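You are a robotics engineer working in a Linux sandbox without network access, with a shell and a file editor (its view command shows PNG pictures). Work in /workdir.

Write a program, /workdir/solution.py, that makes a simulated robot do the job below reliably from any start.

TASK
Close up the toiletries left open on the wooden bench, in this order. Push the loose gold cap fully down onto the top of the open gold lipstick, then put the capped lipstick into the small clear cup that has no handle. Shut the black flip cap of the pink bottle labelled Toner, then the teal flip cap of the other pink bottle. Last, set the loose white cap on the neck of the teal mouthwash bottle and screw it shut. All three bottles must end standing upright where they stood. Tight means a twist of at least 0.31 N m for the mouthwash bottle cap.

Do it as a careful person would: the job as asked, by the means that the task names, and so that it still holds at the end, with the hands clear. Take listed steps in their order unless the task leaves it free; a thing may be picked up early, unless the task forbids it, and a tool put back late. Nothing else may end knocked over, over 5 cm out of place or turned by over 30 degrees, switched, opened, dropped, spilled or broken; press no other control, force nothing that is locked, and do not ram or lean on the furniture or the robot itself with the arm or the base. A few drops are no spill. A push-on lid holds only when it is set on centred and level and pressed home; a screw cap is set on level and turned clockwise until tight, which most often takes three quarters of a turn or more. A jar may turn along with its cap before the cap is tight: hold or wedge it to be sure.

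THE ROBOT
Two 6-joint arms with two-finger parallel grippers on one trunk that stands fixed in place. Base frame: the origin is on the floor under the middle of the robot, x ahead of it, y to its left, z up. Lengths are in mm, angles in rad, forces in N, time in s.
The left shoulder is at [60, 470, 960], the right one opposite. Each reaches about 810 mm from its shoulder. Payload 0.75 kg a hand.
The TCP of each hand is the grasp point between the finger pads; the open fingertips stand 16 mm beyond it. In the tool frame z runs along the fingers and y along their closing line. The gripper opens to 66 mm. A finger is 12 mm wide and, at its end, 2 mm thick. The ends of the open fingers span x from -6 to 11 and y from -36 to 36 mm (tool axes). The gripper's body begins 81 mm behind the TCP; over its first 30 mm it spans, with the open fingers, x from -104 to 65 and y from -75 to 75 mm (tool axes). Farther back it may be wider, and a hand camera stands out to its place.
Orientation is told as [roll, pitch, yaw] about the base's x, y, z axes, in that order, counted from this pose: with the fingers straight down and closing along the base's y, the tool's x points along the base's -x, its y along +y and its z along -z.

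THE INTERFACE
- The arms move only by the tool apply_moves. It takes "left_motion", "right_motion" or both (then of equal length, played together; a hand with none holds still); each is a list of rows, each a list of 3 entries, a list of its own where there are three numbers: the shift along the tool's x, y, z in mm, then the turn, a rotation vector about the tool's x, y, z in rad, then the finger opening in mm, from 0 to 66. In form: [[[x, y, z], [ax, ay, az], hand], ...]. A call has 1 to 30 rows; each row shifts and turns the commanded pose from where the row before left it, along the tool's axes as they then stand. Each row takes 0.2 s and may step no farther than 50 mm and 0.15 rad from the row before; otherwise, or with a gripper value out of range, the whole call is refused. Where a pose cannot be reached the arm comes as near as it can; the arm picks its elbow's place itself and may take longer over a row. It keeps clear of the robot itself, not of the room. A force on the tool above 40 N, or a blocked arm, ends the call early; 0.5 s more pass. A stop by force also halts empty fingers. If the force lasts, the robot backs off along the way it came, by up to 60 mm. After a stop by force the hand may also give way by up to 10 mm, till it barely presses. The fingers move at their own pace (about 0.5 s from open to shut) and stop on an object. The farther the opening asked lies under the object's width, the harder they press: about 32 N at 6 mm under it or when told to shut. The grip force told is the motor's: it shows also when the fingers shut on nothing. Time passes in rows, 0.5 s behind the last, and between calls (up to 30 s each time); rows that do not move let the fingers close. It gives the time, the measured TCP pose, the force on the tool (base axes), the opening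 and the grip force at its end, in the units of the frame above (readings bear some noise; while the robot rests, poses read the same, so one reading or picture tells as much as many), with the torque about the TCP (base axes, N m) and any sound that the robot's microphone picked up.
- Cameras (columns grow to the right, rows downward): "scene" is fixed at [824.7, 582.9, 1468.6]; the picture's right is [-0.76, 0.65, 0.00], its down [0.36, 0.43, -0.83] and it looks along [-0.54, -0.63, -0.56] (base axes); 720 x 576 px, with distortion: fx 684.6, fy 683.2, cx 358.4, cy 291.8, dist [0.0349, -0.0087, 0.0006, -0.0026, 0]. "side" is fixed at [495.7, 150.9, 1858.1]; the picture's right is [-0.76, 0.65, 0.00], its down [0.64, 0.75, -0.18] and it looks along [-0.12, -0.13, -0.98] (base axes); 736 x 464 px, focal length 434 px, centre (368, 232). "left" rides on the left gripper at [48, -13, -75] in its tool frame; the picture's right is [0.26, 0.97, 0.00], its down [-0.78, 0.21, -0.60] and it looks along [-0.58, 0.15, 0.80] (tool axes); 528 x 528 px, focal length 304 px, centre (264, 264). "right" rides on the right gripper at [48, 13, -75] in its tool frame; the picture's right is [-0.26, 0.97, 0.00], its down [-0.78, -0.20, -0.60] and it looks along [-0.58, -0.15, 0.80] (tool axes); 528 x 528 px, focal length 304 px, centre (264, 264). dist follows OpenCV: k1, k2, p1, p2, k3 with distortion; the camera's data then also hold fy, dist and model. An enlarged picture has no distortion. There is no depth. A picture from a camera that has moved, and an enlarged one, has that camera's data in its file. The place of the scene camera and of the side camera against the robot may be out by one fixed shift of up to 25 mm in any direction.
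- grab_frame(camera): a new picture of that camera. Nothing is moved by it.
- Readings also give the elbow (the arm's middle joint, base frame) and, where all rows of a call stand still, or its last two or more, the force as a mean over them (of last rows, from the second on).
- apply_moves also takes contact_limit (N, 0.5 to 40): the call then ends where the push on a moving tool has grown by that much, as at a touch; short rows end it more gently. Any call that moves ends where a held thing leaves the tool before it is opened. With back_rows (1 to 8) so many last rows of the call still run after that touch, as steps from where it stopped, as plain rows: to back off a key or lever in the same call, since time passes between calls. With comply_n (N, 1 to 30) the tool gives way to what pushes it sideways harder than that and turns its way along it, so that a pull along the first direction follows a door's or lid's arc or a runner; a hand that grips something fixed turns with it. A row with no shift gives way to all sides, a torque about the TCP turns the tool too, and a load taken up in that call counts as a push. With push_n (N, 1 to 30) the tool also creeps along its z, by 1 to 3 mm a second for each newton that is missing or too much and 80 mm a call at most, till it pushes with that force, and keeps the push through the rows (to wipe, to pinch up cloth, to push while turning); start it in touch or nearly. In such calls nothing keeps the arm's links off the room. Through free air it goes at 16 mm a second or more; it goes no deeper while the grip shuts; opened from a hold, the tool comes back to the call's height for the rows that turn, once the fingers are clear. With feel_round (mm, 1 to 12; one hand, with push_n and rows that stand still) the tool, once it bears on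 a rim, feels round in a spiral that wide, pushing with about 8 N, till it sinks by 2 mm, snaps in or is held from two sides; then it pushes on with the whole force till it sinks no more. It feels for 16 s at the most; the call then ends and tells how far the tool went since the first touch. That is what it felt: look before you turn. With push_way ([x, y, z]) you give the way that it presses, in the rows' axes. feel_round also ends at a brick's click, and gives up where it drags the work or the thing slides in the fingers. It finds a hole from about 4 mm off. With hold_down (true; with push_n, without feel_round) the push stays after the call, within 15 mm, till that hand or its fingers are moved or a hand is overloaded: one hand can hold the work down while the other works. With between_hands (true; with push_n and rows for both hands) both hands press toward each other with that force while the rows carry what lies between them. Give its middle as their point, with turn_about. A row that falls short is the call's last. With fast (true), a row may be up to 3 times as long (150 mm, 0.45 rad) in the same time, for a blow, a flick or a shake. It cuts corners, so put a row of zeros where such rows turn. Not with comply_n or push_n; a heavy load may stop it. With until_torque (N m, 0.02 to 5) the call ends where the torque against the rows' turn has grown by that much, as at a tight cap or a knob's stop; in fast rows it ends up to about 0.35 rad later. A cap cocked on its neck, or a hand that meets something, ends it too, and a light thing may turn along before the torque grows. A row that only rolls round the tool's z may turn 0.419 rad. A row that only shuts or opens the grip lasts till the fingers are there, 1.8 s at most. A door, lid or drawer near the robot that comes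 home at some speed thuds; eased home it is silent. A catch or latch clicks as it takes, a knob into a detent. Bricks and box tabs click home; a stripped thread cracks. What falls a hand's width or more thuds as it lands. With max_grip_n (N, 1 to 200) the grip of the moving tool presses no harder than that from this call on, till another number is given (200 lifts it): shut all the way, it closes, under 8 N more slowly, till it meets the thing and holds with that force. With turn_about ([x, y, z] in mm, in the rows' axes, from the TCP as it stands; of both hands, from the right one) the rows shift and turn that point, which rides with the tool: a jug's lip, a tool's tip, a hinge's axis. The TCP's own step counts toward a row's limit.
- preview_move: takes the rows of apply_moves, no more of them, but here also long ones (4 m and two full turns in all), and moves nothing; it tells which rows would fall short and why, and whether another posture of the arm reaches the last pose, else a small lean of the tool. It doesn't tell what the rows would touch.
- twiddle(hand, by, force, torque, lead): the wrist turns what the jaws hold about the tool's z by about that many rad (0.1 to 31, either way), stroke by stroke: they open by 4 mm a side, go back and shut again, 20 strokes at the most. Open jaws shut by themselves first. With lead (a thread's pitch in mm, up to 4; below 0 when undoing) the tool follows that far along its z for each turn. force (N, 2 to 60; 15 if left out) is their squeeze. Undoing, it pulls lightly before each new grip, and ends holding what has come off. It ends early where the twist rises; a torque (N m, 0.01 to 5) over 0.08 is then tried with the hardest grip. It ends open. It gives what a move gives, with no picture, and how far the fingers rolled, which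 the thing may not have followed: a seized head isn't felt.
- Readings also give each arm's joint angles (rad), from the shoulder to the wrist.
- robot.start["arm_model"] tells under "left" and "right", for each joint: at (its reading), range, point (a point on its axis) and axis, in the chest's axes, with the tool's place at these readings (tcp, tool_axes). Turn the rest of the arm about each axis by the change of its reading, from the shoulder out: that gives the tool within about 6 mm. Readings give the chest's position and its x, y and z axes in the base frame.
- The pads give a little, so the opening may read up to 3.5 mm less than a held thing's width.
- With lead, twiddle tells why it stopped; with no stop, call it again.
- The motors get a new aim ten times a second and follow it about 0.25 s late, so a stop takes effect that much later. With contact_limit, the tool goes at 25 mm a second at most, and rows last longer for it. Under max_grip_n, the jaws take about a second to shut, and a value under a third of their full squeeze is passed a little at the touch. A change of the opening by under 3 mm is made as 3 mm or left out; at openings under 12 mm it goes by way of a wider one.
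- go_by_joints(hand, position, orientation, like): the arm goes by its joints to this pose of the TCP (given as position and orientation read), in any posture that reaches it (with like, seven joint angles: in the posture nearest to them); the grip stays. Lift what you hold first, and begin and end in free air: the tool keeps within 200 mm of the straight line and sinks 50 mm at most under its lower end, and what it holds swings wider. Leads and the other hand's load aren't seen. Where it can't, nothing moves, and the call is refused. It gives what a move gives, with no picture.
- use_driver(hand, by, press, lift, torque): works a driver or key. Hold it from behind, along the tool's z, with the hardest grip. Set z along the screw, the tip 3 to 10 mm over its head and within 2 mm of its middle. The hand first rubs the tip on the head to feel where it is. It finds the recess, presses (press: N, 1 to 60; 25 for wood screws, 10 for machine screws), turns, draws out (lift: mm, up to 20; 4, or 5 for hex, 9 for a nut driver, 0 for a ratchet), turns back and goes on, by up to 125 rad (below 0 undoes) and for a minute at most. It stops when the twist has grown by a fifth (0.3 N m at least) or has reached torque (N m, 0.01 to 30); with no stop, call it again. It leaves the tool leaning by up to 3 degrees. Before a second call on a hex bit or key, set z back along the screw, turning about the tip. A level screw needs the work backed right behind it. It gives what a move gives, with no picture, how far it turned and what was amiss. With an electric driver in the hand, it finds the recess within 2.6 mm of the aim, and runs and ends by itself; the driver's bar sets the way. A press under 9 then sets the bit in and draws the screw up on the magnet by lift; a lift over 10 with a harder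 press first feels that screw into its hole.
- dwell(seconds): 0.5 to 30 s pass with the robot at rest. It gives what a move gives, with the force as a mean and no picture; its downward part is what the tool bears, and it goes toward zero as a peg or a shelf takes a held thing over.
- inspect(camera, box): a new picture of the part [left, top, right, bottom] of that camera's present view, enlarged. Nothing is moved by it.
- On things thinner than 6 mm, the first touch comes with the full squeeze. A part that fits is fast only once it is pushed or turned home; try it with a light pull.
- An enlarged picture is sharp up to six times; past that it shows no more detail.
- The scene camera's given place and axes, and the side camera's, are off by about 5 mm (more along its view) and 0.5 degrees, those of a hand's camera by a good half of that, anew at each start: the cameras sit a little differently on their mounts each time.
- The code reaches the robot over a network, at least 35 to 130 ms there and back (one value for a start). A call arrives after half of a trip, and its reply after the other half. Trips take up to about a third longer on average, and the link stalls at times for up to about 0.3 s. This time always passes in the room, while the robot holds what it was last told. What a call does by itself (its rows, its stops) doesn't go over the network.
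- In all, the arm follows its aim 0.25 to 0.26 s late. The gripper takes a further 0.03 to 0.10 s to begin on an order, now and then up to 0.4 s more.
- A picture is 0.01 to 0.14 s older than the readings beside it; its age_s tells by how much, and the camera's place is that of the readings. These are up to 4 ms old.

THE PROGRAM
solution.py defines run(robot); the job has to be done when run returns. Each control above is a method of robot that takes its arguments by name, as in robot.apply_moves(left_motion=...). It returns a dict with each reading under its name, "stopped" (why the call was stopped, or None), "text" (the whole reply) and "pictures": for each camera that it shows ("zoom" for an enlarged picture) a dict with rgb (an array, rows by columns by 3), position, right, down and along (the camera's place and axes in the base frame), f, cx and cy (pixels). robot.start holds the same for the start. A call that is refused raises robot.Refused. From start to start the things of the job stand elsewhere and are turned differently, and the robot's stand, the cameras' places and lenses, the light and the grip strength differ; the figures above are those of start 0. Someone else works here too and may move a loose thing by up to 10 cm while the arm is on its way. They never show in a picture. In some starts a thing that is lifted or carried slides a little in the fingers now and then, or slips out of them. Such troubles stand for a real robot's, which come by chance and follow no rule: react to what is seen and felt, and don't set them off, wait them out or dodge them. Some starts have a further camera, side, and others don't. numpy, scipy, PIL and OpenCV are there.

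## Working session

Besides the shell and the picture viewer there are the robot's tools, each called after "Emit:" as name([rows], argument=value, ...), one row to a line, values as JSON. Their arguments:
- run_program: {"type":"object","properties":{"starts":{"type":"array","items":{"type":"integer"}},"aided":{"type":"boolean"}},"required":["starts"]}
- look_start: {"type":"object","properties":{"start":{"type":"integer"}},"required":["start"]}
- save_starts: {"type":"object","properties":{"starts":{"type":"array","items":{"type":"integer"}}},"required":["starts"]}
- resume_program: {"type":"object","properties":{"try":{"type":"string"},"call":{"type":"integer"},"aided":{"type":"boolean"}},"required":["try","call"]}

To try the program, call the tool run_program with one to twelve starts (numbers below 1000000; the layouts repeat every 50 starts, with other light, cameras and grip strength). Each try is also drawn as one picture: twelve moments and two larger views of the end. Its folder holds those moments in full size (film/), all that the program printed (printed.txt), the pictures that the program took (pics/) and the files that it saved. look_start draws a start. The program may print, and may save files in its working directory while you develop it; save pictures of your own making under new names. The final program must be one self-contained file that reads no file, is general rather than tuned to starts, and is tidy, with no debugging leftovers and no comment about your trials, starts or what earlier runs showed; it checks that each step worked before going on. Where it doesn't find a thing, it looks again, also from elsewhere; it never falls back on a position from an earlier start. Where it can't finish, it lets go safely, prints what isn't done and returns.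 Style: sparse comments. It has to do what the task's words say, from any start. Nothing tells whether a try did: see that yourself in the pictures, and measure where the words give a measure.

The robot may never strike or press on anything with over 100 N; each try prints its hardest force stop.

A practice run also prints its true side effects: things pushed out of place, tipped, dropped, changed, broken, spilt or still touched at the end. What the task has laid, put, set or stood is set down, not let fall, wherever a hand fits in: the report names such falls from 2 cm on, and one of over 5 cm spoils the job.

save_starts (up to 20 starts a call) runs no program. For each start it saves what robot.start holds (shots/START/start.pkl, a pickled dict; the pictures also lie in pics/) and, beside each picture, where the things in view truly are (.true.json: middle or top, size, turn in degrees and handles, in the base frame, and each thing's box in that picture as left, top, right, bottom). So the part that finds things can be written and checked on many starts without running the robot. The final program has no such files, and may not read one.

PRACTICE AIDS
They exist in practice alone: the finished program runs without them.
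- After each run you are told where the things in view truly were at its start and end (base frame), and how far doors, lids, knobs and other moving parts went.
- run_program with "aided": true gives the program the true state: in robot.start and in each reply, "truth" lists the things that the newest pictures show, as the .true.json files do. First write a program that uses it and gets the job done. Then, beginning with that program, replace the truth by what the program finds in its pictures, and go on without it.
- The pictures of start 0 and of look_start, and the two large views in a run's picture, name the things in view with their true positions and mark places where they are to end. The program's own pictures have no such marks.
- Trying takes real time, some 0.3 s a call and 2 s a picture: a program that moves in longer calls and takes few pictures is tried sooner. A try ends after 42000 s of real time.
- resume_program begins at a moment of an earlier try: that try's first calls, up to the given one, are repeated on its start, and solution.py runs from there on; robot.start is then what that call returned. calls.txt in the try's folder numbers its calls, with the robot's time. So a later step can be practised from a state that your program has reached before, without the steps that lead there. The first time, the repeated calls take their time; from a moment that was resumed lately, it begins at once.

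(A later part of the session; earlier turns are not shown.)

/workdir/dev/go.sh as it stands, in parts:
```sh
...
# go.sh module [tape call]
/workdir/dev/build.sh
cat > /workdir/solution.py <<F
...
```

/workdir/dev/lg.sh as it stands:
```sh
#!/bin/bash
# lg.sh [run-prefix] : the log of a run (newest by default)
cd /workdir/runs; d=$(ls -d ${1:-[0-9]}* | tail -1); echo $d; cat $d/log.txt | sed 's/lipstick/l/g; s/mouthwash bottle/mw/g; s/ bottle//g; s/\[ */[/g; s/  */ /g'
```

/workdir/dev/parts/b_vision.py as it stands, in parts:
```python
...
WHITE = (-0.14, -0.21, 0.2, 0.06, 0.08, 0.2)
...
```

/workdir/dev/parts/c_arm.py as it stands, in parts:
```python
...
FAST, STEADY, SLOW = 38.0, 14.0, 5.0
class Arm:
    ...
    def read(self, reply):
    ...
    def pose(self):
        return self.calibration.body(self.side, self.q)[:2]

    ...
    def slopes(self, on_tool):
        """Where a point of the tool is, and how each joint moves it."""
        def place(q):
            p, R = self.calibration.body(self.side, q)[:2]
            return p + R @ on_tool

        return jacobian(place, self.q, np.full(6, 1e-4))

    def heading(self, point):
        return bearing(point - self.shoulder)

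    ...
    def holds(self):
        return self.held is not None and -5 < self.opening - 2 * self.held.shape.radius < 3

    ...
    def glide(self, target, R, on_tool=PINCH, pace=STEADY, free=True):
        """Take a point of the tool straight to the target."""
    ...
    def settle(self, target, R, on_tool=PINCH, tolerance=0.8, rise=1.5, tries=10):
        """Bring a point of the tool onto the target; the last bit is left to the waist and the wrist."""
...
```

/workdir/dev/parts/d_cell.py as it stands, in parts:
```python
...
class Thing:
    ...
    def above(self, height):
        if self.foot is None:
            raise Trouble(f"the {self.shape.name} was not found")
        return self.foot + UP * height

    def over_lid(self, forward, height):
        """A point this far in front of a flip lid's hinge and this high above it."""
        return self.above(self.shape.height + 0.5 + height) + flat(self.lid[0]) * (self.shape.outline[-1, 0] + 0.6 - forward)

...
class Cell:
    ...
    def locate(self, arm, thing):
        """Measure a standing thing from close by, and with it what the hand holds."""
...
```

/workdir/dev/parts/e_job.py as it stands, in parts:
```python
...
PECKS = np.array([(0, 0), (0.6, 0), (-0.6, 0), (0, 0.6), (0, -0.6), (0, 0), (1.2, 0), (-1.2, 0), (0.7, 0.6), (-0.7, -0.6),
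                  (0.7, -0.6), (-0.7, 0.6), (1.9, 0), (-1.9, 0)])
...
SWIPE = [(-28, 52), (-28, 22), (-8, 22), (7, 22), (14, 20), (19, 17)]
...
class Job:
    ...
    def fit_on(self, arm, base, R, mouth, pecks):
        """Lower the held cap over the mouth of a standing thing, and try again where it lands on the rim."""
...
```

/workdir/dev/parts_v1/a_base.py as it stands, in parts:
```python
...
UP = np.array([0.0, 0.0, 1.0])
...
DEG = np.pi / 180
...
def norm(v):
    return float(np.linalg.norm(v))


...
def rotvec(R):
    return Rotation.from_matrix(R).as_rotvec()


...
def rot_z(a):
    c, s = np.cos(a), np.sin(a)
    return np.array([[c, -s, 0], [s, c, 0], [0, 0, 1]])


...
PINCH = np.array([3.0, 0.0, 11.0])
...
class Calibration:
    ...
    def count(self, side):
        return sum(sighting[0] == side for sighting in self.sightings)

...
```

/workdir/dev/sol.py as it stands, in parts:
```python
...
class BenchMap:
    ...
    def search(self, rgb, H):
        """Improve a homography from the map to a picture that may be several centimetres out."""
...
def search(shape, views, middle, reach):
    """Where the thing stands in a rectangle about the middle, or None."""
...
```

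```bash
cd /workdir/runs; ../dev/lg.sh 023_start9 | cut -c1-330 | sed -n '2,16p'; ../dev/lg.sh 023_start10 | cut -c1-170 | awk '/plan_swipe/{p=1} /locate mw cap/{p=0} p' | grep -v 'travel\|rise'
```

```text
[48 77] survey bench 851.8 n 14 l cap [0.4 4.8] ; l [1. 4.6] ; rinsing cup [-1.4 5.2] ; toner [2.8 6.5] [2. 100.]; cleanser [5.5 6.5] [180. 100.]; mw [2.4 5.3] ; mw cap [5.3 4.7] 
[50 113] travel l to [470.4 124.8 106. ] miss [-0.9 -0.8 1.6] ang 0.3 
[52 113] locate l cap [470.8 125. ] moved [0.4 0.2] err [0.8 5. 1.8] fit 0.86 seen True 
[53 119] settle l to [470.8 125. 60.3] miss [1.3 0.4 0.9] ang 0.2 
[55 119] locate l cap [470.8 125.1] moved [0. 0.1] err [0.8 5.1 1.8] fit 0.89 seen True 
[56 123] glide l to [470.8 125.1 39.3] miss [1.5 0.2 1.3] ang 0.3 
[58 127] settle l to [470.8 125.1 36.3] miss [0.1 0.5 -0.9] ang 0.3 
[59 128] grasp l cap op 19.8 at [6. 0. 45.9] lean 0.11 
[60 130] rise 25 op 19.8 T: l cap [470 119 895] t1
[61 134] travel l to [445. 78.6 107.7] miss [0.1 0.4 -2. ] ang 0.1 T: l cap [444 75 978]
[63 134] locate l [445.6 77.9] moved [0.6 -0.7] err [1.6 3.9 1.8] fit 0.74 seen True | held at [6.3 0.1 46.7] lean -7.5 side 0.0 err [1.3 3.4 0.5] 
[66 142] settle l to [445.6 77.9 75.7] miss [-0.7 -0.1 -0.4] ang 0.3 T: l cap [444 74 949] t1
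[68 142] locate l [445.6 77.8] moved [-0. -0.] err [1.6 3.8 1.8] fit 0.73 seen True | held at [6.4 0.1 46.7] lean -7.5 side 0.0 err [1.4 3.6 1.3] 
[69 146] glide l to [445.7 77.7 54. ] miss [0.5 0.8 0.7] ang 0.2 T: l cap [445 74 929] t1
[79 163] settle l to [445.7 77.7 52. ] miss [0.9 -0.3 4. ] ang 0.3 
[96 188] plan_swipe left [4.4 -6. -6.7] 
[100 194] locate toner [539.3 29.3] moved [-0.2 0.6] err [-0.7 -0.7 1.6] fit 0.87 seen True 
[101 198] glide l to [584.3 27.7 194.1] miss [-0.3 1.5 -4.3] ang 0.7 
[102 200] glide l to [584.3 30. 194.1] miss [-0.3 0.1 3. ] ang 0.2 
[103 203] glide l to [584.3 30. 164.1] miss [0.4 1.7 -0.5] ang 0.4 
[104 206] glide l to [564.3 30.7 164.1] miss [1.7 0.7 -2.9] ang 0.2 T: toner b lid [557 30 1010] a79.9
[105 208] glide l to [549.4 31.3 164.1] miss [0.8 1. 0.2] ang 0.1 T: toner b lid [548 30 1008] a50.9
[106 210] glide l to [542.4 31.5 162.1] miss [0.3 0.1 -0.4] ang 0.0 T: toner b lid [543 30 1004] a30.9
[107 212] glide l to [537.4 31.7 159.1] miss [-0. 0.4 0.4] ang 0.4 T: toner b lid [542 30 1001] a20.7
[110 217] glide l to [539.3 29.3 177.1] miss [0.8 0.1 -1.9] ang 0.2 
[112 217] locate toner [539.2 29.2] moved [-0. -0.] err [-0.8 -0.8 1.6] fit 0.69 seen True 
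[113 220] glide l to [534.3 29.4 176. ] miss [-0.8 0.7 -1.2] ang 0.3 
[114 223] glide l to [531.3 29.5 156. ] miss [-0. -2.1 0.9] ang 0.4 T: toner b lid [541 30 999] a14.2
[117 228] settle l to [531.3 29.5 153.6] miss [0.6 0.4 -1.4] ang 0.3 T: toner b lid [540 30 997] a6.3
[118 230] dip 5.0 at [532.1 28.8 151.8] 
[118 230] press 3 [1.1 0.1 3.2] F [-9.6 7.7 -3.3] op 0.0 [] 
[119 231] press 5 [-0.7 0.8 2.6] F [-0.1 0. 7.9] op 0.0 [] T: toner b lid [536 31 997] a4.7; toner b [538 30 921] t1
[120 232] press 7 [-2.1 2. 2. ] F [-2.9 1.9 8.6] op 0.0 [] 
[121 233] press 9 [-3.3 4.6 1.9] F [6.1 -3.4 12.7] op 0.0 [] 
[122 234] press 11 [-3.5 4.1 1.9] F [8.8 -5.4 17.6] op 0.0 [] 
[123 235] HEARD click
[123 235] press 13 [-3.6 -1. 0.3] F [6.8 -4.1 17.5] op 0.0 ['click'] T: toner b lid [539 30 995] a0.1; toner b [540 30 921]
[124 237] press -> True [-3.6 -1.4 0.8] 
[126 241] glide l to [539.2 29.2 177. ] miss [-0. 1.4 -2.4] ang 0.5 
[128 241] locate toner [539.9 28.4] moved [0.7 -0.8] err [-0.1 -1.6 1.6] fit 0.61 seen True 
[128 241] shut_lid DONE ========== 
[129 247] plan_swipe right [2.4 1.4 -9.6] 
[133 252] locate cleanser [518.6 -200.9] moved [-0.1 -0.2] err [-1.4 -0.9 1.6] fit 0.75 seen True 
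[134 256] glide r to [472.7 -200.9 200.8] miss [1.1 0.9 -0.5] ang 0.1 
[135 258] glide r to [472.7 -201.5 200.8] miss [-0.1 -0.4 -0.4] ang 0.1 
[136 261] glide r to [472.7 -201.5 170.8] miss [-0.3 0.4 0. ] ang 0.3 
[137 264] glide r to [492.7 -201.5 170.8] miss [-1.1 1.2 -0.2] ang 0.2 T: cleanser b lid [501 -200 1018] a83.3
[138 266] glide r to [507.7 -201.5 170.8] miss [-0.5 0.5 0.6] ang 0.1 T: cleanser b lid [512 -200 1015] a47.5
[139 268] glide r to [514.7 -201.5 168.8] miss [-0.6 0.6 -1.2] ang 0.3 T: cleanser b lid [516 -200 1012] a33.1
[140 269] glide r to [519.7 -201.5 165.8] miss [0.4 0.4 -1.9] ang 0.2 T: cleanser b lid [518 -200 1009] a21.9
[143 275] glide r to [517.7 -200.9 183.8] miss [0. 0.7 -0.1] ang 0.1 
[145 275] locate cleanser [519.3 -200.4] moved [0.7 0.6] err [-0.7 -0.4 1.6] fit 0.65 seen True 
[146 279] glide r to [523.4 -200.4 182.8] miss [0. -1.4 -1. ] ang 0.4 
[147 282] glide r to [526.4 -200.4 162.8] miss [0.7 0.9 -0.6] ang 0.2 T: cleanser b lid [519 -200 1007] a14.0
[150 286] settle r to [526.4 -200.4 160.4] miss [0.3 -0.7 0.5] ang 0.1 T: cleanser b lid [520 -200 1006] a11.1
[151 288] dip 5.0 at [526.7 -201.3 158.5] T: cleanser b lid [520 -200 1004] a5.9
[151 288] press 3 [-0.3 -0.9 3.1] F [7.3 3.5 4.6] op 0.0 [] 
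[152 290] press 5 [0.1 -1.2 2.1] F [17. 8.8 17.5] op 0.0 [] T: cleanser b lid [520 -200 1004] a4.4
[153 291] press 7 [-0. -1.3 2. ] F [8.4 3.7 14.5] op 0.0 [] 
[154 292] press 9 [-0.8 -1.2 1.9] F [2.7 0.8 12.3] op 0.0 [] 
[155 293] press 11 [-1.5 -0.7 1.1] F [11.4 4.8 17.3] op 0.0 [] T: cleanser b lid [518 -200 1003] a1.4
[156 294] HEARD click
[156 294] press 13 [-1.9 -0.3 0.2] F [19. 9.1 25.2] op 0.0 ['click'] T: cleanser b [518 -200 925] t1
[157 295] press -> True [-2.1 -0.6 0.7] 
[159 300] glide r to [518.4 -200.4 183.8] miss [0.9 1.5 1. ] ang 0.4 
[161 300] locate cleanser [519.2 -200.6] moved [-0.2 -0.2] err [-0.8 -0.6 1.6] fit 0.71 seen True 
[161 300] shut_lid DONE ========== 
```

```bash
cd /workdir/dev; cat > sub.py <<'E'
def sub(f,a,b):
    f='/workdir/dev/'+{'a':'parts/a_base.py','b':'parts/b_vision.py','c':'parts/c_arm.py','d':'parts/d_cell.py','e':'parts/e_job.py'}.get(f,f)
    s=open(f).read(); assert s.count(a)==1,(f,a,s.count(a)); open(f,'w').write(s.replace(a,b))
E
python - <<'E'
from sub import sub
sub('b','[(28, 0), (14.5, 153.5), (11.5, 153.5), (11.8, 168)]','[(28, 0), (14.5, 152), (11.5, 152), (11.8, 168)]')
sub('b','(13, 153.5, WHITE)','(13, 152, WHITE)')
sub('b','[(14.8, 0), (14.7, 15.7)], [(14.8, 0), (14.5, 15.7)]','[(14.6, 0), (14.5, 15.8)], [(14.6, 0), (14.3, 15.8)]')
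sub('c','''    def settle(self, target, R, on_tool=PINCH, tolerance=0.8, rise=1.5, tries=10):
        """Bring a point of the tool onto the target; the last bit is left to the waist and the wrist."""
        for _ in range(tries):
            at, J = self.slopes(on_tool)
            miss = target - at
            if abs(miss[2]) > rise or norm(miss) > rise + 1.5 or norm(rotvec(R.T @ self.pose[1])) > 1.2 * DEG:
                self.glide(target, R, on_tool, SLOW if norm(miss) < 30 else STEADY)
            elif norm(miss[:2]) > tolerance:
                step = np.zeros(6)
                step[[0, 4]] = np.linalg.lstsq(J[:2, [0, 4]], miss[:2], rcond=0.1)[0]
''','''    def settle(self, target, R, on_tool=PINCH, tolerance=0.8, rise=1.5, slant=UP):
        """Bring a point of the tool onto the slanting line through the target; the last bit is left to waist and wrist."""
        for _ in range(10):
            at, J = self.slopes(on_tool)
            miss = target - at
            aside = (miss - slant * miss[2])[:2]
            if abs(miss[2]) > rise or norm(aside) > max(2.5, tolerance) or norm(rotvec(R.T @ self.pose[1])) > 1.2 * DEG:
                self.glide(target, R, on_tool, SLOW if norm(miss) < 30 else STEADY)
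            elif norm(aside) > tolerance:
                step = np.zeros(6)
                step[[0, 4]] = np.linalg.lstsq((J - np.outer(slant, J[2]))[:2, [0, 4]], aside, rcond=0.1)[0]
''')
sub('e','''            start = base.above(mouth) + 3 * swing / swing[2] + rot_z(arm.heading(base.foot)) @ [out, aside, 0]
            arm.glide(start + 2 * UP, R, cap.at, SLOW)
            arm.settle(start, R, cap.at, tolerance=0.35, rise=1.8)
''','''            start = base.above(mouth) + 4 * swing / swing[2] + rot_z(arm.heading(base.foot)) @ [out, aside, 0]
            arm.glide(start + UP, R, cap.at, SLOW)
            arm.settle(start, R, cap.at, tolerance=0.35, rise=2.7, slant=swing / swing[2])
''')
sub('e',"def fit_on(self, arm, base, R, mouth, pecks):","def fit_on(self, arm, base, R, mouth):")
sub('e',"in pecks:","in PECKS:")
sub('e',"SLEEVE_TOP, PECKS)","SLEEVE_TOP)")
sub('e',"MOUTHWASH.height, PECKS + [0.7, 0])","MOUTHWASH.height)")
sub('e','''PECKS = np.array([(0, 0), (0.6, 0), (-0.6, 0), (0, 0.6), (0, -0.6), (0, 0), (1.2, 0), (-1.2, 0), (0.7, 0.6), (-0.7, -0.6),
                  (0.7, -0.6), (-0.7, 0.6), (1.9, 0), (-1.9, 0)])''','''PECKS = [(0, 0), (0, 0), (0.7, 0), (-0.7, 0), (0, -0.6), (0, 0.6), (1.3, 0), (-1.3, 0), (0.7, -0.6), (-0.7, 0.6),
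         (0.7, 0.6), (-0.7, -0.6), (2, 0), (-2, 0)]''')
sub('d','''    def locate(self, arm, thing):
        """Measure a standing thing from close by, and with it what the hand holds."""
''','''    def locate(self, arm, thing, measure=True):
        """Make sure of a standing thing from close by and measure its place, and with it what the hand holds."""
''')
sub('d','''        thing.foot = foot
        return view
''','''        if measure:
            thing.foot = foot
''')
sub('e','''            for stop in SWIPE:
                arm.glide(bottle.over_lid(*stop) + aside, R, tip, SLOW)
''','''            for stop in SWIPE[:2]:
                arm.settle(bottle.over_lid(*stop) + aside, R, tip, tolerance=3, rise=3)
            for stop in SWIPE[2:]:
                arm.glide(bottle.over_lid(*stop) + aside, R, tip, SLOW)
''')
sub('e','''                cell.locate(arm, bottle)
                arm.glide(bottle.over_lid(forward - 3''','''                cell.locate(arm, bottle, measure=False)
                arm.glide(bottle.over_lid(forward - 3''')
sub('e','''R, stand_off)
        cell.locate(arm, bottle)

    def cap_mouthwash''','''R, stand_off)
        cell.locate(arm, bottle, measure=False)

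    def cap_mouthwash''')
sub('e','''        foot = bottle.foot
        cell.locate(holder, bottle)
        bottle.foot = foot
''','''        cell.locate(holder, bottle, measure=False)
''')
sub('e','''        cell.locate(holder, bottle)
        if norm(bottle.foot - foot) > 12:''','''        cell.locate(holder, bottle, measure=False)
        if norm(bottle.foot - self.way[0][0]) > 12:''')
E
./go.sh tr
```

```text
(no output)
```

Emit:
run_program(starts=[11,12,13,14,15,16,17,18], aided=true)

```text
start 11: the program ran to its end; ended at 763 s after 402 calls; force stops 0; side effects: none; picture: runs/024_start11/film.png
truly, at the start (base frame, mm): lipstick middle [361.0, 4.0, 884.0], turned -48.0 degrees; rinsing cup middle [390.0, 279.0, 898.0], turned 91.0 degrees; toner bottle lid middle [563.0, -20.0, 1009.0], turned to 100.0 degrees (shut 0.0, open 150.0); cleanser bottle lid middle [496.0, -250.0, 1016.0], turned to 100.0 degrees (shut 0.0, open 150.0); mouthwash bottle middle [440.0, 4.0, 934.0], turned -75.0 degrees; mouthwash bottle cap middle [380.0, -240.0, 858.0], turned 90.0 degrees; lipstick cap middle [420.0, 170.0, 873.0], turned 90.0 degrees; cleanser bottle middle [520.0, -250.0, 924.0], turned 90.0 degrees; toner bottle middle [540.0, -20.0, 921.0], turned -90.0 degrees; bath thermometer power button middle [585.0, 122.0, 865.0], slid to -0.0 (shut 0.0, open 2.0); nail buffer middle [610.0, -160.0, 861.0], turned 82.0 degrees; bath thermometer middle [585.0, 40.0, 857.0], turned -90.0 degrees; blusher brush middle [600.0, -390.0, 863.0], turned 95.0 degrees
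truly, at the end (base frame, mm): lipstick middle [397.0, 277.0, 889.0], turned -43.0 degrees; rinsing cup middle [390.0, 279.0, 898.0], turned 91.0 degrees; toner bottle lid middle [539.0, -20.0, 995.0], turned to -0.0 degrees (shut 0.0, open 150.0); cleanser bottle lid middle [520.0, -250.0, 1002.0], turned to -0.0 degrees (shut 0.0, open 150.0); mouthwash bottle middle [438.0, 1.0, 934.0], turned -73.0 degrees; lipstick cap middle [397.0, 277.0, 906.0], turned 89.0 degrees; cleanser bottle middle [520.0, -250.0, 925.0], turned 90.0 degrees; blusher brush middle [600.0, -390.0, 863.0], turned 95.0 degrees; bangle middle [620.0, 460.0, 853.0], turned 90.0 degrees; bangle middle [620.0, 385.0, 853.0], turned 90.0 degrees; rechargeable battery middle [600.0, -627.0, 857.0], turned 90.0 degrees; rechargeable battery middle [600.0, -653.0, 857.0], turned 90.0 degrees
truly, parts that move: toner bottle lid turns from 0 (shut) to 150 (open) degrees: 100 at the start, -0 to 100 on the way, -0 at the end; cleanser bottle lid turns from 0 (shut) to 150 (open) degrees: 100 at the start, -0 to 100 on the way, -0 at the end; bath thermometer power button slides from 0 (shut) to 2 (open) mm: -0 at the start, -0 to -0 on the way, -0 at the end; wax heater dial turns from 0 (shut) to 140 (open) degrees: 0 at the start, 0 to 0 on the way, 0 at the end; label printer print button slides from 0 (shut) to 2 (open) mm: -0 at the start, -0 to -0 on the way, -0 at the end; steriliser box start button slides from 0 (shut) to 2 (open) mm: -0 at the start, -0 to -0 on the way, -0 at the end; brush washer power button slides from 0 (shut) to 2 (open) mm: -0 at the start, -0 to -0 on the way, -0 at the end; steriliser box lid turns from 0 (shut) to 105 (open) degrees: -0 at the start, -0 to -0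 on the way, -0 at the end
gold [0.8 0.9 1.  1. ]
shut the toner: the lid of the toner bottle did not click shut
All done.

start 12: the program ran to its end; ended at 471 s after 262 calls; force stops 0; side effects: none; picture: runs/024_start12/film.png
truly, at the start (base frame, mm): lipstick middle [447.0, 49.0, 884.0], turned -5.0 degrees; rinsing cup middle [525.0, 352.0, 898.0], turned -123.0 degrees; toner bottle lid middle [563.0, -20.0, 1009.0], turned to 100.0 degrees (shut 0.0, open 150.0); cleanser bottle lid middle [496.0, -250.0, 1016.0], turned to 100.0 degrees (shut 0.0, open 150.0); mouthwash bottle middle [378.0, -70.0, 934.0], turned 61.0 degrees; mouthwash bottle cap middle [380.0, -240.0, 858.0], turned 90.0 degrees; lipstick cap middle [420.0, 170.0, 873.0], turned 90.0 degrees; cleanser bottle middle [520.0, -250.0, 924.0], turned 90.0 degrees; toner bottle middle [540.0, -20.0, 921.0], turned -90.0 degrees; bath thermometer power button middle [585.0, 122.0, 865.0], slid to -0.0 (shut 0.0, open 2.0); nail buffer middle [610.0, -160.0, 861.0], turned 82.0 degrees; bath thermometer middle [585.0, 40.0, 857.0], turned -90.0 degrees; blusher brush middle [600.0, -390.0, 863.0], turned 95.0 degrees
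truly, at the end (base frame, mm): lipstick middle [535.0, 349.0, 889.0], turned 28.0 degrees; rinsing cup middle [525.0, 352.0, 898.0], turned -123.0 degrees; toner bottle lid middle [539.0, -20.0, 995.0], turned to -0.0 degrees (shut 0.0, open 150.0); cleanser bottle lid middle [521.0, -250.0, 1002.0], turned to -0.0 degrees (shut 0.0, open 150.0); mouthwash bottle middle [376.0, -75.0, 934.0], turned 62.0 degrees; lipstick cap middle [535.0, 349.0, 906.0], turned 116.0 degrees; cleanser bottle middle [520.0, -250.0, 925.0], turned 90.0 degrees; mouthwash bottle cap middle [376.0, -75.0, 1014.0], turned -154.0 degrees; blusher brush middle [600.0, -390.0, 863.0], turned 95.0 degrees; bangle middle [620.0, 460.0, 853.0], turned 90.0 degrees; bangle middle [620.0, 385.0, 853.0], turned 90.0 degrees; rechargeable battery middle [600.0, -627.0, 857.0], turned 90.0 degrees; press-on nail stand middle [630.0, 600.0, 861.0], turned -90.0 degrees
truly, parts that move: toner bottle lid turns from 0 (shut) to 150 (open) degrees: 100 at the start, -0 to 100 on the way, -0 at the end; cleanser bottle lid turns from 0 (shut) to 150 (open) degrees: 100 at the start, -0 to 100 on the way, -0 at the end; bath thermometer power button slides from 0 (shut) to 2 (open) mm: -0 at the start, -0 to -0 on the way, -0 at the end; wax heater dial turns from 0 (shut) to 140 (open) degrees: 0 at the start, 0 to 0 on the way, 0 at the end; label printer print button slides from 0 (shut) to 2 (open) mm: -0 at the start, -0 to -0 on the way, -0 at the end; steriliser box start button slides from 0 (shut) to 2 (open) mm: -0 at the start, -0 to -0 on the way, -0 at the end; brush washer power button slides from 0 (shut) to 2 (open) mm: -0 at the start, -0 to -0 on the way, -0 at the end; steriliser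 box lid turns from 0 (shut) to 105 (open) degrees: -0 at the start, -0 to -0 on the way, -0 at the end
gold [0.8 1.  1.  1. ]
All done.

start 13: the program ran to its end; ended at 481 s after 269 calls; force stops 0; side effects: none; picture: runs/024_start13/film.png
truly, at the start (base frame, mm): lipstick middle [507.0, 47.0, 884.0], turned 22.0 degrees; rinsing cup middle [512.0, 239.0, 898.0], turned 94.0 degrees; toner bottle lid middle [563.0, -20.0, 1009.0], turned to 100.0 degrees (shut 0.0, open 150.0); cleanser bottle lid middle [496.0, -250.0, 1016.0], turned to 100.0 degrees (shut 0.0, open 150.0); mouthwash bottle middle [479.0, -113.0, 934.0], turned 113.0 degrees; mouthwash bottle cap middle [380.0, -240.0, 858.0], turned 90.0 degrees; lipstick cap middle [420.0, 170.0, 873.0], turned 90.0 degrees; cleanser bottle middle [520.0, -250.0, 924.0], turned 90.0 degrees; toner bottle middle [540.0, -20.0, 921.0], turned -90.0 degrees; bath thermometer power button middle [585.0, 122.0, 865.0], slid to -0.0 (shut 0.0, open 2.0); bath thermometer middle [585.0, 40.0, 857.0], turned -90.0 degrees; nail buffer middle [610.0, -160.0, 861.0], turned 82.0 degrees; blusher brush middle [600.0, -390.0, 863.0], turned 95.0 degrees
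truly, at the end (base frame, mm): lipstick middle [522.0, 236.0, 889.0], turned 38.0 degrees; rinsing cup middle [512.0, 239.0, 898.0], turned 94.0 degrees; toner bottle lid middle [539.0, -20.0, 995.0], turned to -0.0 degrees (shut 0.0, open 150.0); cleanser bottle lid middle [521.0, -250.0, 1002.0], turned to -0.0 degrees (shut 0.0, open 150.0); mouthwash bottle middle [477.0, -113.0, 934.0], turned 113.0 degrees; cleanser bottle middle [520.0, -250.0, 925.0], turned 90.0 degrees; lipstick cap middle [522.0, 236.0, 906.0], turned 102.0 degrees; mouthwash bottle cap middle [477.0, -113.0, 1014.0], turned -163.0 degrees; blusher brush middle [600.0, -390.0, 863.0], turned 95.0 degrees; bangle middle [620.0, 460.0, 853.0], turned 90.0 degrees; bangle middle [620.0, 385.0, 853.0], turned 90.0 degrees; rechargeable battery middle [600.0, -627.0, 857.0], turned 90.0 degrees
truly, parts that move: toner bottle lid turns from 0 (shut) to 150 (open) degrees: 100 at the start, -0 to 100 on the way, -0 at the end; cleanser bottle lid turns from 0 (shut) to 150 (open) degrees: 100 at the start, 0 to 100 on the way, -0 at the end; bath thermometer power button slides from 0 (shut) to 2 (open) mm: -0 at the start, -0 to -0 on the way, -0 at the end; wax heater dial turns from 0 (shut) to 140 (open) degrees: 0 at the start, 0 to 0 on the way, 0 at the end; label printer print button slides from 0 (shut) to 2 (open) mm: -0 at the start, -0 to -0 on the way, -0 at the end; steriliser box start button slides from 0 (shut) to 2 (open) mm: -0 at the start, -0 to -0 on the way, -0 at the end; brush washer power button slides from 0 (shut) to 2 (open) mm: -0 at the start, -0 to -0 on the way, -0 at the end; steriliser box lid turns from 0 (shut) to 105 (open) degrees: -0 at the start, -0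 to -0 on the way, -0 at the end
gold [0.9 1.  1.  1. ]
All done.

start 14: the program ran to its end; ended at 397 s after 222 calls; force stops 0; side effects: none; picture: runs/024_start14/film.png
truly, at the start (base frame, mm): lipstick middle [406.0, 21.0, 884.0], turned -41.0 degrees; rinsing cup middle [404.0, 207.0, 898.0], turned 123.0 degrees; toner bottle lid middle [613.0, -70.0, 1009.0], turned to 100.0 degrees (shut 0.0, open 150.0); cleanser bottle lid middle [546.0, -300.0, 1016.0], turned to 100.0 degrees (shut 0.0, open 150.0); mouthwash bottle middle [427.0, -149.0, 934.0], turned -155.0 degrees; mouthwash bottle cap middle [430.0, -290.0, 858.0], turned 90.0 degrees; cleanser bottle middle [570.0, -300.0, 924.0], turned 90.0 degrees; bangle middle [670.0, 410.0, 853.0], turned 90.0 degrees; press-on nail stand middle [680.0, 550.0, 861.0], turned -90.0 degrees; toner bottle middle [590.0, -70.0, 921.0], turned -90.0 degrees; bangle middle [670.0, 335.0, 853.0], turned 90.0 degrees; lipstick cap middle [470.0, 120.0, 873.0], turned 90.0 degrees; press-on nail stand middle [680.0, 680.0, 861.0], turned -90.0 degrees
truly, at the end (base frame, mm): lipstick middle [411.0, 200.0, 889.0], turned -24.0 degrees; rinsing cup middle [404.0, 207.0, 898.0], turned 122.0 degrees; toner bottle lid middle [589.0, -70.0, 995.0], turned to -0.0 degrees (shut 0.0, open 150.0); cleanser bottle lid middle [571.0, -300.0, 1002.0], turned to -0.0 degrees (shut 0.0, open 150.0); mouthwash bottle middle [427.0, -150.0, 934.0], turned -155.0 degrees; mouthwash bottle cap middle [427.0, -150.0, 1016.0], turned 105.0 degrees; cleanser bottle middle [570.0, -300.0, 925.0], turned 90.0 degrees
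truly, parts that move: toner bottle lid turns from 0 (shut) to 150 (open) degrees: 100 at the start, -0 to 100 on the way, -0 at the end; cleanser bottle lid turns from 0 (shut) to 150 (open) degrees: 100 at the start, -0 to 100 on the way, -0 at the end; bath thermometer power button slides from 0 (shut) to 2 (open) mm: -0 at the start, -0 to -0 on the way, -0 at the end; wax heater dial turns from 0 (shut) to 140 (open) degrees: 0 at the start, 0 to 0 on the way, 0 at the end; label printer print button slides from 0 (shut) to 2 (open) mm: -0 at the start, -0 to -0 on the way, -0 at the end; steriliser box start button slides from 0 (shut) to 2 (open) mm: -0 at the start, -0 to -0 on the way, -0 at the end; brush washer power button slides from 0 (shut) to 2 (open) mm: -0 at the start, -0 to -0 on the way, -0 at the end; steriliser box lid turns from 0 (shut) to 105 (open) degrees: -0 at the start, -0 to -0 on the way, -0 at the end
gold [0.8 0.9 0.9 1. ]
screw the mouthwash shut: the mouthwash bottle is not where it was
screw the mouthwash shut: the left arm has no clear way
screw the mouthwash shut: the left arm has no clear way
screw the mouthwash shut: the left arm has no clear way
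take the hands away: the left arm has no clear way
take the hands away: the left arm has no clear way
take the hands away: the left arm has no clear way
take the hands away: the left arm has no clear way
Not done: screw the mouthwash shut

start 15: the program ran to its end; ended at 659 s after 354 calls; force stops 0; side effects: none; picture: runs/024_start15/film.png
truly, at the start (base frame, mm): lipstick middle [387.0, 170.0, 884.0], turned -37.0 degrees; rinsing cup middle [512.0, 280.0, 898.0], turned 122.0 degrees; toner bottle lid middle [613.0, -20.0, 1009.0], turned to 100.0 degrees (shut 0.0, open 150.0); cleanser bottle lid middle [546.0, -250.0, 1016.0], turned to 100.0 degrees (shut 0.0, open 150.0); mouthwash bottle middle [563.0, -173.0, 934.0], turned 49.0 degrees; lipstick cap middle [470.0, 170.0, 873.0], turned 90.0 degrees; mouthwash bottle cap middle [430.0, -240.0, 858.0], turned 90.0 degrees; toner bottle middle [590.0, -20.0, 921.0], turned -90.0 degrees; cleanser bottle middle [570.0, -250.0, 924.0], turned 90.0 degrees
truly, at the end (base frame, mm): lipstick middle [512.0, 280.0, 889.0], turned -22.0 degrees; rinsing cup middle [512.0, 280.0, 898.0], turned 122.0 degrees; toner bottle lid middle [589.0, -20.0, 995.0], turned to -0.0 degrees (shut 0.0, open 150.0); cleanser bottle lid middle [571.0, -250.0, 1002.0], turned to -0.0 degrees (shut 0.0, open 150.0); mouthwash bottle middle [561.0, -173.0, 934.0], turned 46.0 degrees; lipstick cap middle [512.0, 280.0, 906.0], turned 104.0 degrees; cleanser bottle middle [570.0, -250.0, 925.0], turned 90.0 degrees; mouthwash bottle cap middle [561.0, -173.0, 1014.0], turned -170.0 degrees
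truly, parts that move: toner bottle lid turns from 0 (shut) to 150 (open) degrees: 100 at the start, -0 to 100 on the way, -0 at the end; cleanser bottle lid turns from 0 (shut) to 150 (open) degrees: 100 at the start, -0 to 100 on the way, -0 at the end; bath thermometer power button slides from 0 (shut) to 2 (open) mm: -0 at the start, -0 to -0 on the way, -0 at the end; wax heater dial turns from 0 (shut) to 140 (open) degrees: 0 at the start, 0 to 0 on the way, 0 at the end; label printer print button slides from 0 (shut) to 2 (open) mm: -0 at the start, -0 to -0 on the way, -0 at the end; steriliser box start button slides from 0 (shut) to 2 (open) mm: -0 at the start, -0 to -0 on the way, -0 at the end; ultrasonic cleaner start button slides from 0 (shut) to 2 (open) mm: -0 at the start, -0 to -0 on the way, -0 at the end; steriliser box lid turns from 0 (shut) to 105 (open) degrees: -0 at the start, -0 to -0 on the way, -0 at the end
gold [0.5 0.6 0.6 0.8]
All done.

start 16: the program ran to its end; ended at 557 s after 315 calls; force stops 0; side effects: none; picture: runs/024_start16/film.png
truly, at the start (base frame, mm): lipstick middle [544.0, 165.0, 884.0], turned 27.0 degrees; rinsing cup middle [514.0, 401.0, 898.0], turned 124.0 degrees; toner bottle lid middle [613.0, 30.0, 1009.0], turned to 100.0 degrees (shut 0.0, open 150.0); cleanser bottle lid middle [546.0, -200.0, 1016.0], turned to 100.0 degrees (shut 0.0, open 150.0); mouthwash bottle middle [440.0, -97.0, 934.0], turned 91.0 degrees; mouthwash bottle cap middle [430.0, -190.0, 858.0], turned 90.0 degrees; lipstick cap middle [470.0, 220.0, 873.0], turned 90.0 degrees; cleanser bottle middle [570.0, -200.0, 924.0], turned 90.0 degrees; toner bottle middle [590.0, 30.0, 921.0],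 turned -90.0 degrees
truly, at the end (base frame, mm): lipstick middle [529.0, 399.0, 889.0], turned 50.0 degrees; rinsing cup middle [514.0, 401.0, 898.0], turned 124.0 degrees; toner bottle lid middle [589.0, 30.0, 995.0], turned to -0.0 degrees (shut 0.0, open 150.0); cleanser bottle lid middle [571.0, -200.0, 1002.0], turned to -0.0 degrees (shut 0.0, open 150.0); mouthwash bottle middle [433.0, -98.0, 934.0], turned 88.0 degrees; lipstick cap middle [529.0, 399.0, 906.0], turned 113.0 degrees; mouthwash bottle cap middle [433.0, -98.0, 1014.0], turned -164.0 degrees; cleanser bottle middle [570.0, -200.0, 925.0], turned 90.0 degrees
truly, parts that move: toner bottle lid turns from 0 (shut) to 150 (open) degrees: 100 at the start, -0 to 100 on the way, -0 at the end; cleanser bottle lid turns from 0 (shut) to 150 (open) degrees: 100 at the start, -0 to 100 on the way, -0 at the end; bath thermometer power button slides from 0 (shut) to 2 (open) mm: -0 at the start, -0 to -0 on the way, -0 at the end; wax heater dial turns from 0 (shut) to 140 (open) degrees: 0 at the start, 0 to 0 on the way, 0 at the end; label printer print button slides from 0 (shut) to 2 (open) mm: -0 at the start, -0 to -0 on the way, -0 at the end; steriliser box start button slides from 0 (shut) to 2 (open) mm: -0 at the start, -0 to -0 on the way, -0 at the end; brush washer power button slides from 0 (shut) to 2 (open) mm: -0 at the start, -0 to -0 on the way, -0 at the end; ultrasonic cleaner start button slides from 0 (shut) to 2 (open) mm: -0 at the start, -0 to -0 on the way, -0 at the end
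gold [0.8 0.9 1.  1. ]
All done.

start 17: the program ran to its end; ended at 523 s after 286 calls; force stops 0; side effects: none; picture: runs/024_start17/film.png
truly, at the start (base frame, mm): lipstick middle [371.0, 24.0, 884.0], turned -59.0 degrees; rinsing cup middle [488.0, 116.0, 898.0], turned 18.0 degrees; toner bottle lid middle [563.0, -20.0, 1009.0], turned to 100.0 degrees (shut 0.0, open 150.0); cleanser bottle lid middle [496.0, -250.0, 1016.0], turned to 100.0 degrees (shut 0.0, open 150.0); mouthwash bottle middle [398.0, -75.0, 934.0], turned -157.0 degrees; mouthwash bottle cap middle [380.0, -240.0, 858.0], turned 90.0 degrees; lipstick cap middle [420.0, 170.0, 873.0], turned 90.0 degrees; cleanser bottle middle [520.0, -250.0, 924.0], turned 90.0 degrees; toner bottle middle [540.0, -20.0, 921.0], turned -90.0 degrees; bath thermometer power button middle [585.0, 122.0, 865.0], slid to -0.0 (shut 0.0, open 2.0); bath thermometer middle [585.0, 40.0, 857.0], turned -90.0 degrees; nail buffer middle [610.0, -160.0, 861.0], turned 82.0 degrees; blusher brush middle [600.0, -390.0, 863.0], turned 95.0 degrees
truly, at the end (base frame, mm): lipstick middle [496.0, 108.0, 889.0], turned -43.0 degrees; rinsing cup middle [488.0, 116.0, 898.0], turned 18.0 degrees; toner bottle lid middle [539.0, -20.0, 995.0], turned to -0.0 degrees (shut 0.0, open 150.0); cleanser bottle lid middle [521.0, -250.0, 1002.0], turned to -0.0 degrees (shut 0.0, open 150.0); mouthwash bottle middle [397.0, -76.0, 934.0], turned -158.0 degrees; cleanser bottle middle [520.0, -250.0, 925.0], turned 90.0 degrees; blusher brush middle [600.0, -390.0, 863.0], turned 95.0 degrees; mouthwash bottle cap middle [397.0, -76.0, 1014.0], turned -157.0 degrees; bangle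 middle [620.0, 460.0, 853.0], turned 90.0 degrees; rechargeable battery middle [600.0, -627.0, 857.0], turned 90.0 degrees; bangle middle [620.0, 385.0, 853.0], turned 90.0 degrees
truly, parts that move: toner bottle lid turns from 0 (shut) to 150 (open) degrees: 100 at the start, -0 to 100 on the way, -0 at the end; cleanser bottle lid turns from 0 (shut) to 150 (open) degrees: 100 at the start, -0 to 100 on the way, -0 at the end; bath thermometer power button slides from 0 (shut) to 2 (open) mm: -0 at the start, -0 to -0 on the way, -0 at the end; wax heater dial turns from 0 (shut) to 140 (open) degrees: 0 at the start, 0 to 0 on the way, 0 at the end; label printer print button slides from 0 (shut) to 2 (open) mm: -0 at the start, -0 to -0 on the way, -0 at the end; steriliser box start button slides from 0 (shut) to 2 (open) mm: -0 at the start, -0 to -0 on the way, -0 at the end; brush washer power button slides from 0 (shut) to 2 (open) mm: -0 at the start, -0 to -0 on the way, -0 at the end; steriliser box lid turns from 0 (shut) to 105 (open) degrees: -0 at the start, -0 to -0 on the way, -0 at the end
gold [0.9 1.  1.  1. ]
All done.

start 18: the program ran to its end; ended at 456 s after 261 calls; force stops 0; side effects: none; picture: runs/024_start18/film.png
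truly, at the start (base frame, mm): lipstick middle [354.0, 211.0, 884.0], turned 42.0 degrees; rinsing cup middle [407.0, 395.0, 898.0], turned -2.0 degrees; toner bottle lid middle [563.0, 30.0, 1009.0], turned to 100.0 degrees (shut 0.0, open 150.0); cleanser bottle lid middle [496.0, -200.0, 1016.0], turned to 100.0 degrees (shut 0.0, open 150.0); mouthwash bottle middle [422.0, -118.0, 934.0], turned -121.0 degrees; mouthwash bottle cap middle [380.0, -190.0, 858.0], turned 90.0 degrees; lipstick cap middle [420.0, 220.0, 873.0], turned 90.0 degrees; cleanser bottle middle [520.0, -200.0, 924.0], turned 90.0 degrees; toner bottle middle [540.0, 30.0, 921.0], turned -90.0 degrees; bath thermometer power button middle [585.0, 172.0, 865.0], slid to -0.0 (shut 0.0, open 2.0); bath thermometer middle [585.0, 90.0, 857.0], turned -90.0 degrees; nail buffer middle [610.0, -110.0, 861.0], turned 82.0 degrees
truly, at the end (base frame, mm): lipstick middle [407.0, 396.0, 889.0], turned 72.0 degrees; rinsing cup middle [407.0, 395.0, 898.0], turned -3.0 degrees; toner bottle lid middle [539.0, 30.0, 995.0], turned to -0.0 degrees (shut 0.0, open 150.0); cleanser bottle lid middle [521.0, -200.0, 1002.0], turned to -0.0 degrees (shut 0.0, open 150.0); mouthwash bottle middle [422.0, -118.0, 934.0], turned -120.0 degrees; lipstick cap middle [407.0, 396.0, 906.0], turned 114.0 degrees; mouthwash bottle cap middle [422.0, -118.0, 1014.0], turned -165.0 degrees; cleanser bottle middle [520.0, -200.0, 925.0], turned 90.0 degrees; bangle middle [620.0, 435.0, 853.0], turned 90.0 degrees; bangle middle [620.0, 510.0, 853.0], turned 90.0 degrees; rechargeable battery middle [600.0, -577.0, 857.0], turned 90.0 degrees; rechargeable battery middle [600.0, -603.0, 857.0], turned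 90.0 degrees; blusher brush middle [600.0, -340.0, 863.0], turned 95.0 degrees; rechargeable battery middle [600.0, -629.0, 857.0], turned 90.0 degrees
truly, parts that move: toner bottle lid turns from 0 (shut) to 150 (open) degrees: 100 at the start, -0 to 100 on the way, -0 at the end; cleanser bottle lid turns from 0 (shut) to 150 (open) degrees: 100 at the start, -0 to 100 on the way, -0 at the end; bath thermometer power button slides from 0 (shut) to 2 (open) mm: -0 at the start, -0 to -0 on the way, -0 at the end; wax heater dial turns from 0 (shut) to 140 (open) degrees: 0 at the start, 0 to 0 on the way, 0 at the end; label printer print button slides from 0 (shut) to 2 (open) mm: -0 at the start, -0 to -0 on the way, -0 at the end; steriliser box start button slides from 0 (shut) to 2 (open) mm: -0 at the start, -0 to -0 on the way, -0 at the end; brush washer power button slides from 0 (shut) to 2 (open) mm: -0 at the start, -0 to -0 on the way, -0 at the end; ultrasonic cleaner start button slides from 0 (shut) to 2 (open) mm: -0 at the start, -0 to -0 on the way, -0 at the end
gold [0.6 0.7 0.7 0.7]
All done.
```

```bash
cd /workdir/dev; ./lg.sh 024_start14 | cut -c1-190 | awk '/cap_mouthwash DONE/{p=1} p' | head -30; echo; ./lg.sh 024_start11 | cut -c1-150 | awk '/plan_swipe/{p=1} /shut_lid DONE/{exit} p' | grep -v 'travel\|rise\|glide'; ls ../runs/024_start14/L*.jpg | tail -2
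```

```text
[199 362] cap_mouthwash DONE ========== 
[200 368] travel r to [310.2 -470.1 290. ] miss [0.7 0.8 -0.9] ang 0.2 
[200 368] plan_hold left [array([432.3, -148.6, 850.9]), array([432.3, -148.6, 850.9])] 
[202 374] travel l to [432.3 -148.6 90. ] miss [-67.5 142.7 126.8] ang 13.4 T: bangle [670 335 853]
[204 374] locate TROUBLE the mw is not where it was 
[204 374] screw_mouthwash TROUBLE the mw is not where it was 
[206 379] release op 65.6 
[207 381] travel l to [310.2 469.9 290. ] miss [263.3 -206.8 197.7] ang 53.3 
[209 383] release op 57.4 
[209 383] withdraw DONE ========== 
[209 383] travel TROUBLE the left arm has no clear way 
[209 383] survey TROUBLE the left arm has no clear way 
[209 383] recover TROUBLE the left arm has no clear way 
[212 386] release op 65.6 
[212 386] travel TROUBLE the left arm has no clear way 
[212 386] withdraw TROUBLE the left arm has no clear way 
[212 386] recover TROUBLE the left arm has no clear way 
[214 388] release op 65.6 
[214 388] travel TROUBLE the left arm has no clear way 
[214 388] withdraw TROUBLE the left arm has no clear way 
[214 388] recover TROUBLE the left arm has no clear way 
[216 390] release op 65.6 
[216 390] travel TROUBLE the left arm has no clear way 
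[216 390] withdraw TROUBLE the left arm has no clear way 
[218 393] release op 65.6 
[218 393] travel TROUBLE the left arm has no clear way 
[218 393] withdraw TROUBLE the left arm has no clear way 
[220 395] release op 65.6 
[220 395] travel TROUBLE the left arm has no clear way 
[220 395] withdraw TROUBLE the left arm has no clear way 

[97 202] plan_swipe right [3.2 7.3 -6.1] 
[101 208] locate toner [536.5 -19.8] moved [0.5 0.4] err [-3.5 0.2 0.4] fit 0.89 seen True 
[103 214] settle r to [581.5 -22.7 194. ] miss [-0.1 -2.2 -1.9] ang 0.6 
[104 217] settle r to [581.5 -22.7 164. ] miss [0.2 -1. -1.3] ang 0.2 
[113 231] locate toner [536.5 -19.8] moved [0. 0.] err [-3.5 0.2 0.4] fit 0.65 seen True 
[121 248] settle r to [528.5 -19.8 153.5] miss [-0.3 -0.4 1.2] ang 0.2 
[122 250] dip 5.0 at [529.8 -19.6 152.5] 
[122 250] press 3 [1. -0.7 4. ] F [13.4 9.8 4.8] op 0.0 [] 
[123 251] press 5 [-0.9 -2.3 2.9] F [-0.5 -1.1 6.9] op 0.0 [] T: toner b lid [537 -20 997] a5.1; toner b [538 -20 921] t1
[124 252] press 7 [-3.7 -4.5 2.8] F [-0.6 -1.8 10. ] op 0.0 [] 
[125 253] press 9 [-5.1 -5. 2.9] F [14.8 8.4 17.1] op 0.0 [] T: toner b lid [534 -22 997] a4.9
[126 255] press -> False [-4.8 -4.4 4.3] T: toner b lid [540 -20 997] a6.2; toner b [540 -20 921]
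[131 260] locate toner [536.5 -19.8] moved [0. 0.] err [-3.5 0.2 0.4] fit 0.52 seen True 
[134 268] settle r to [524.5 -19.8 153.4] miss [0.7 0.3 1.6] ang 0.5 
[135 270] dip 5.0 at [524.3 -18.5 153.1] 
[135 270] press 3 [0.7 1. 4.6] F [-1.8 -0.9 -1.4] op 0.0 [] 
[136 271] press 5 [-0.8 -1.1 3.1] F [-3.4 -3. 5.2] op 0.0 [] T: toner b lid [532 -20 997] a5.2; toner b [536 -20 922] t3
[137 272] press 7 [-2.1 -4.4 2.9] F [14.9 9.9 15. ] op 0.0 [] 
[138 273] press 9 [-3.6 -7. 2.6] F [11.5 6.2 15.5] op 0.0 [] T: toner b lid [533 -22 997] a5.0
[139 275] press -> False [-3.1 -6.9 6.1] T: toner b lid [540 -20 997] a6.3; toner b [540 -20 921]
[140 277] shut_lid TROUBLE the lid of the toner did not click shut 
[142 279] release op 38.8 
[144 282] release op 27.0 
[147 289] withdraw DONE ========== 
[182 359] survey bench 850.5 n 38 capped l [-9. 3.3] ; rinsing cup [-2. 1.3] ; toner [-4. -0.1] [0. -6.]; cleanser [-4.8 0.2] [182. 100.]; mw [-3.3 0.
[182 359] recover DONE ========== 
[182 359] plan_swipe right [3.2 7.3 -6.1] 
[186 394] locate toner [537.5 -18.2] moved [1.5 1.9] err [-2.5 1.8 0.5] fit 0.56 seen True 
[188 400] settle r to [582.5 -21.2 194. ] miss [1.2 -0. 0.4] ang 0.2 
[189 403] settle r to [582.5 -21.2 164. ] miss [2.5 0.7 -2.3] ang 0.3 
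[198 417] locate toner [537.5 -18.2] moved [0. 0.] err [-2.5 1.8 0.5] fit 0.58 seen True 
[204 430] settle r to [529.5 -18.2 153.6] miss [-0.2 0.5 -1.2] ang 0.2 
[205 432] dip 5.0 at [528.8 -17.8 152.4] 
[205 432] press 3 [-0.2 0.8 3.8] F [-4.2 -2.5 -1.8] op 0.0 [] 
[206 433] press 5 [-1.5 -1.6 2.8] F [3.5 1.5 9.3] op 0.0 [] T: toner b lid [537 -20 997] a5.2; toner b [538 -20 921] t1
[207 434] press 7 [-2. -3.8 2.3] F [4.2 1.2 11.9] op 0.0 [] 
[208 435] press 9 [-3. -5.3 2.4] F [3. -1.1 12.8] op 0.0 [] 
[209 436] press 11 [-2.6 -3.9 2.2] F [2.7 -0.9 15.5] op 0.0 [] 
[210 438] press 13 [-1.6 0.8 2.2] F [0.2 -3.1 16.7] op 0.0 [] T: toner b lid [535 -20 997] a4.4
[211 439] press 15 [-0. 5.4 1.8] F [3.3 -0.6 17.9] op 0.0 [] 
[212 440] HEARD click
[212 440] press 17 [0.2 7.4 0. ] F [12.1 8.5 24.4] op 0.0 ['click'] T: toner b lid [538 -20 995] a-0.0
[213 442] press -> True [-0.5 8.4 1. ] T: toner b [540 -20 921]
[217 447] locate toner [537.5 -18.2] moved [0. 0.] err [-2.5 1.8 0.5] fit 0.56 seen True 
../runs/024_start14/L199.jpg
../runs/024_start14/L204.jpg
```

```bash
cd /workdir/dev; cat > st.py <<'E'
"""short statistics of traced runs"""
import sys,glob,re
for d in sorted(sum((glob.glob(f'/workdir/runs/{p}*') for p in sys.argv[1:]),[])):
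    L=open(d+'/log.txt').read().split('\n'); out=[d.split('/')[-1]]; dips=0; pr=[]; drift=0
    for l in L:
        if re.search(r'\] dip',l): dips+=1
        m=re.search(r'\]\s+press (\d+) \[([^\]]*)\]',l)
        if m:
            v=[float(x) for x in m.group(2).split()]; drift=max(drift,(v[0]**2+v[1]**2)**.5); last=(prev if 'click' in l or 'snap' in l else m.group(1)); prev=m.group(1)
        if 'press ->' in l: pr.append(f"{last}{'' if 'True' in l else 'x'}/{drift:.0f}"); drift=0
        m=re.search(r'\] (cap_lipstick|shut_lid|cap_mouthwash) DONE',l)
        if m: out.append(f"{m.group(1)[:5]}:{dips}d {' '.join(pr)} |"); dips=0; pr=[]
    fits=[(float(m.group(2)),m.group(1)) for l in L for m in [re.search(r'locate ([a-z ]*) \[.* fit ([\d.]+)',l)] if m]
    out.append('minfit %.2f %s'%min(fits)[:2] if fits else ''); out.append('TROUBLES %d'%sum('TROUBLE' in l for l in L))
    print(*out)
E
python st.py 023 024
```

```text
023_start10 cap_l:1d 13/0 | shut_:1d 11/6 | shut_:1d 11/2 | cap_m:1d 4x/1 | minfit 0.52 mouthwash bottle TROUBLES 0
023_start9 cap_l:1d 9/2 | shut_:1d 5/3 | shut_:1d 3/0 | cap_m:11d 4x/1 | minfit 0.36 mouthwash bottle TROUBLES 0
024_start11 cap_l:1d 7/1 | shut_:3d 9x/7 9x/8 15/7 | shut_:1d 20/2 | cap_m:1d 4x/0 | minfit 0.50 mouthwash bottle TROUBLES 1
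024_start12 cap_l:1d 9/1 | shut_:1d 5/3 | shut_:1d 7/1 | cap_m:1d 4x/0 | minfit 0.52 mouthwash bottle TROUBLES 0
024_start13 cap_l:1d 7/0 | shut_:1d 3/1 | shut_:1d 7/2 | cap_m:1d 4x/0 | minfit 0.56 toner bottle TROUBLES 0
024_start14 cap_l:1d 5/1 | shut_:1d 7/5 | shut_:1d 7/1 | cap_m:1d 4x/0 | minfit 0.66 rinsing cup TROUBLES 19
024_start15 cap_l:1d 7/1 | shut_:1d 7/4 | shut_:1d 13/2 | cap_m:6d 4x/1 | minfit 0.30 toner bottle TROUBLES 0
024_start16 cap_l:1d 3/1 | shut_:1d 5/3 | shut_:1d 9/3 | cap_m:3d 4x/2 | minfit 0.45 toner bottle TROUBLES 0
024_start17 cap_l:1d 5/2 | shut_:1d 5/3 | shut_:1d 9/2 | cap_m:1d 4x/1 | minfit 0.57 mouthwash bottle TROUBLES 0
024_start18 cap_l:1d 9/1 | shut_:1d 11/5 | shut_:1d 15/2 | cap_m:1d 4x/0 | minfit 0.55 mouthwash bottle TROUBLES 0
```

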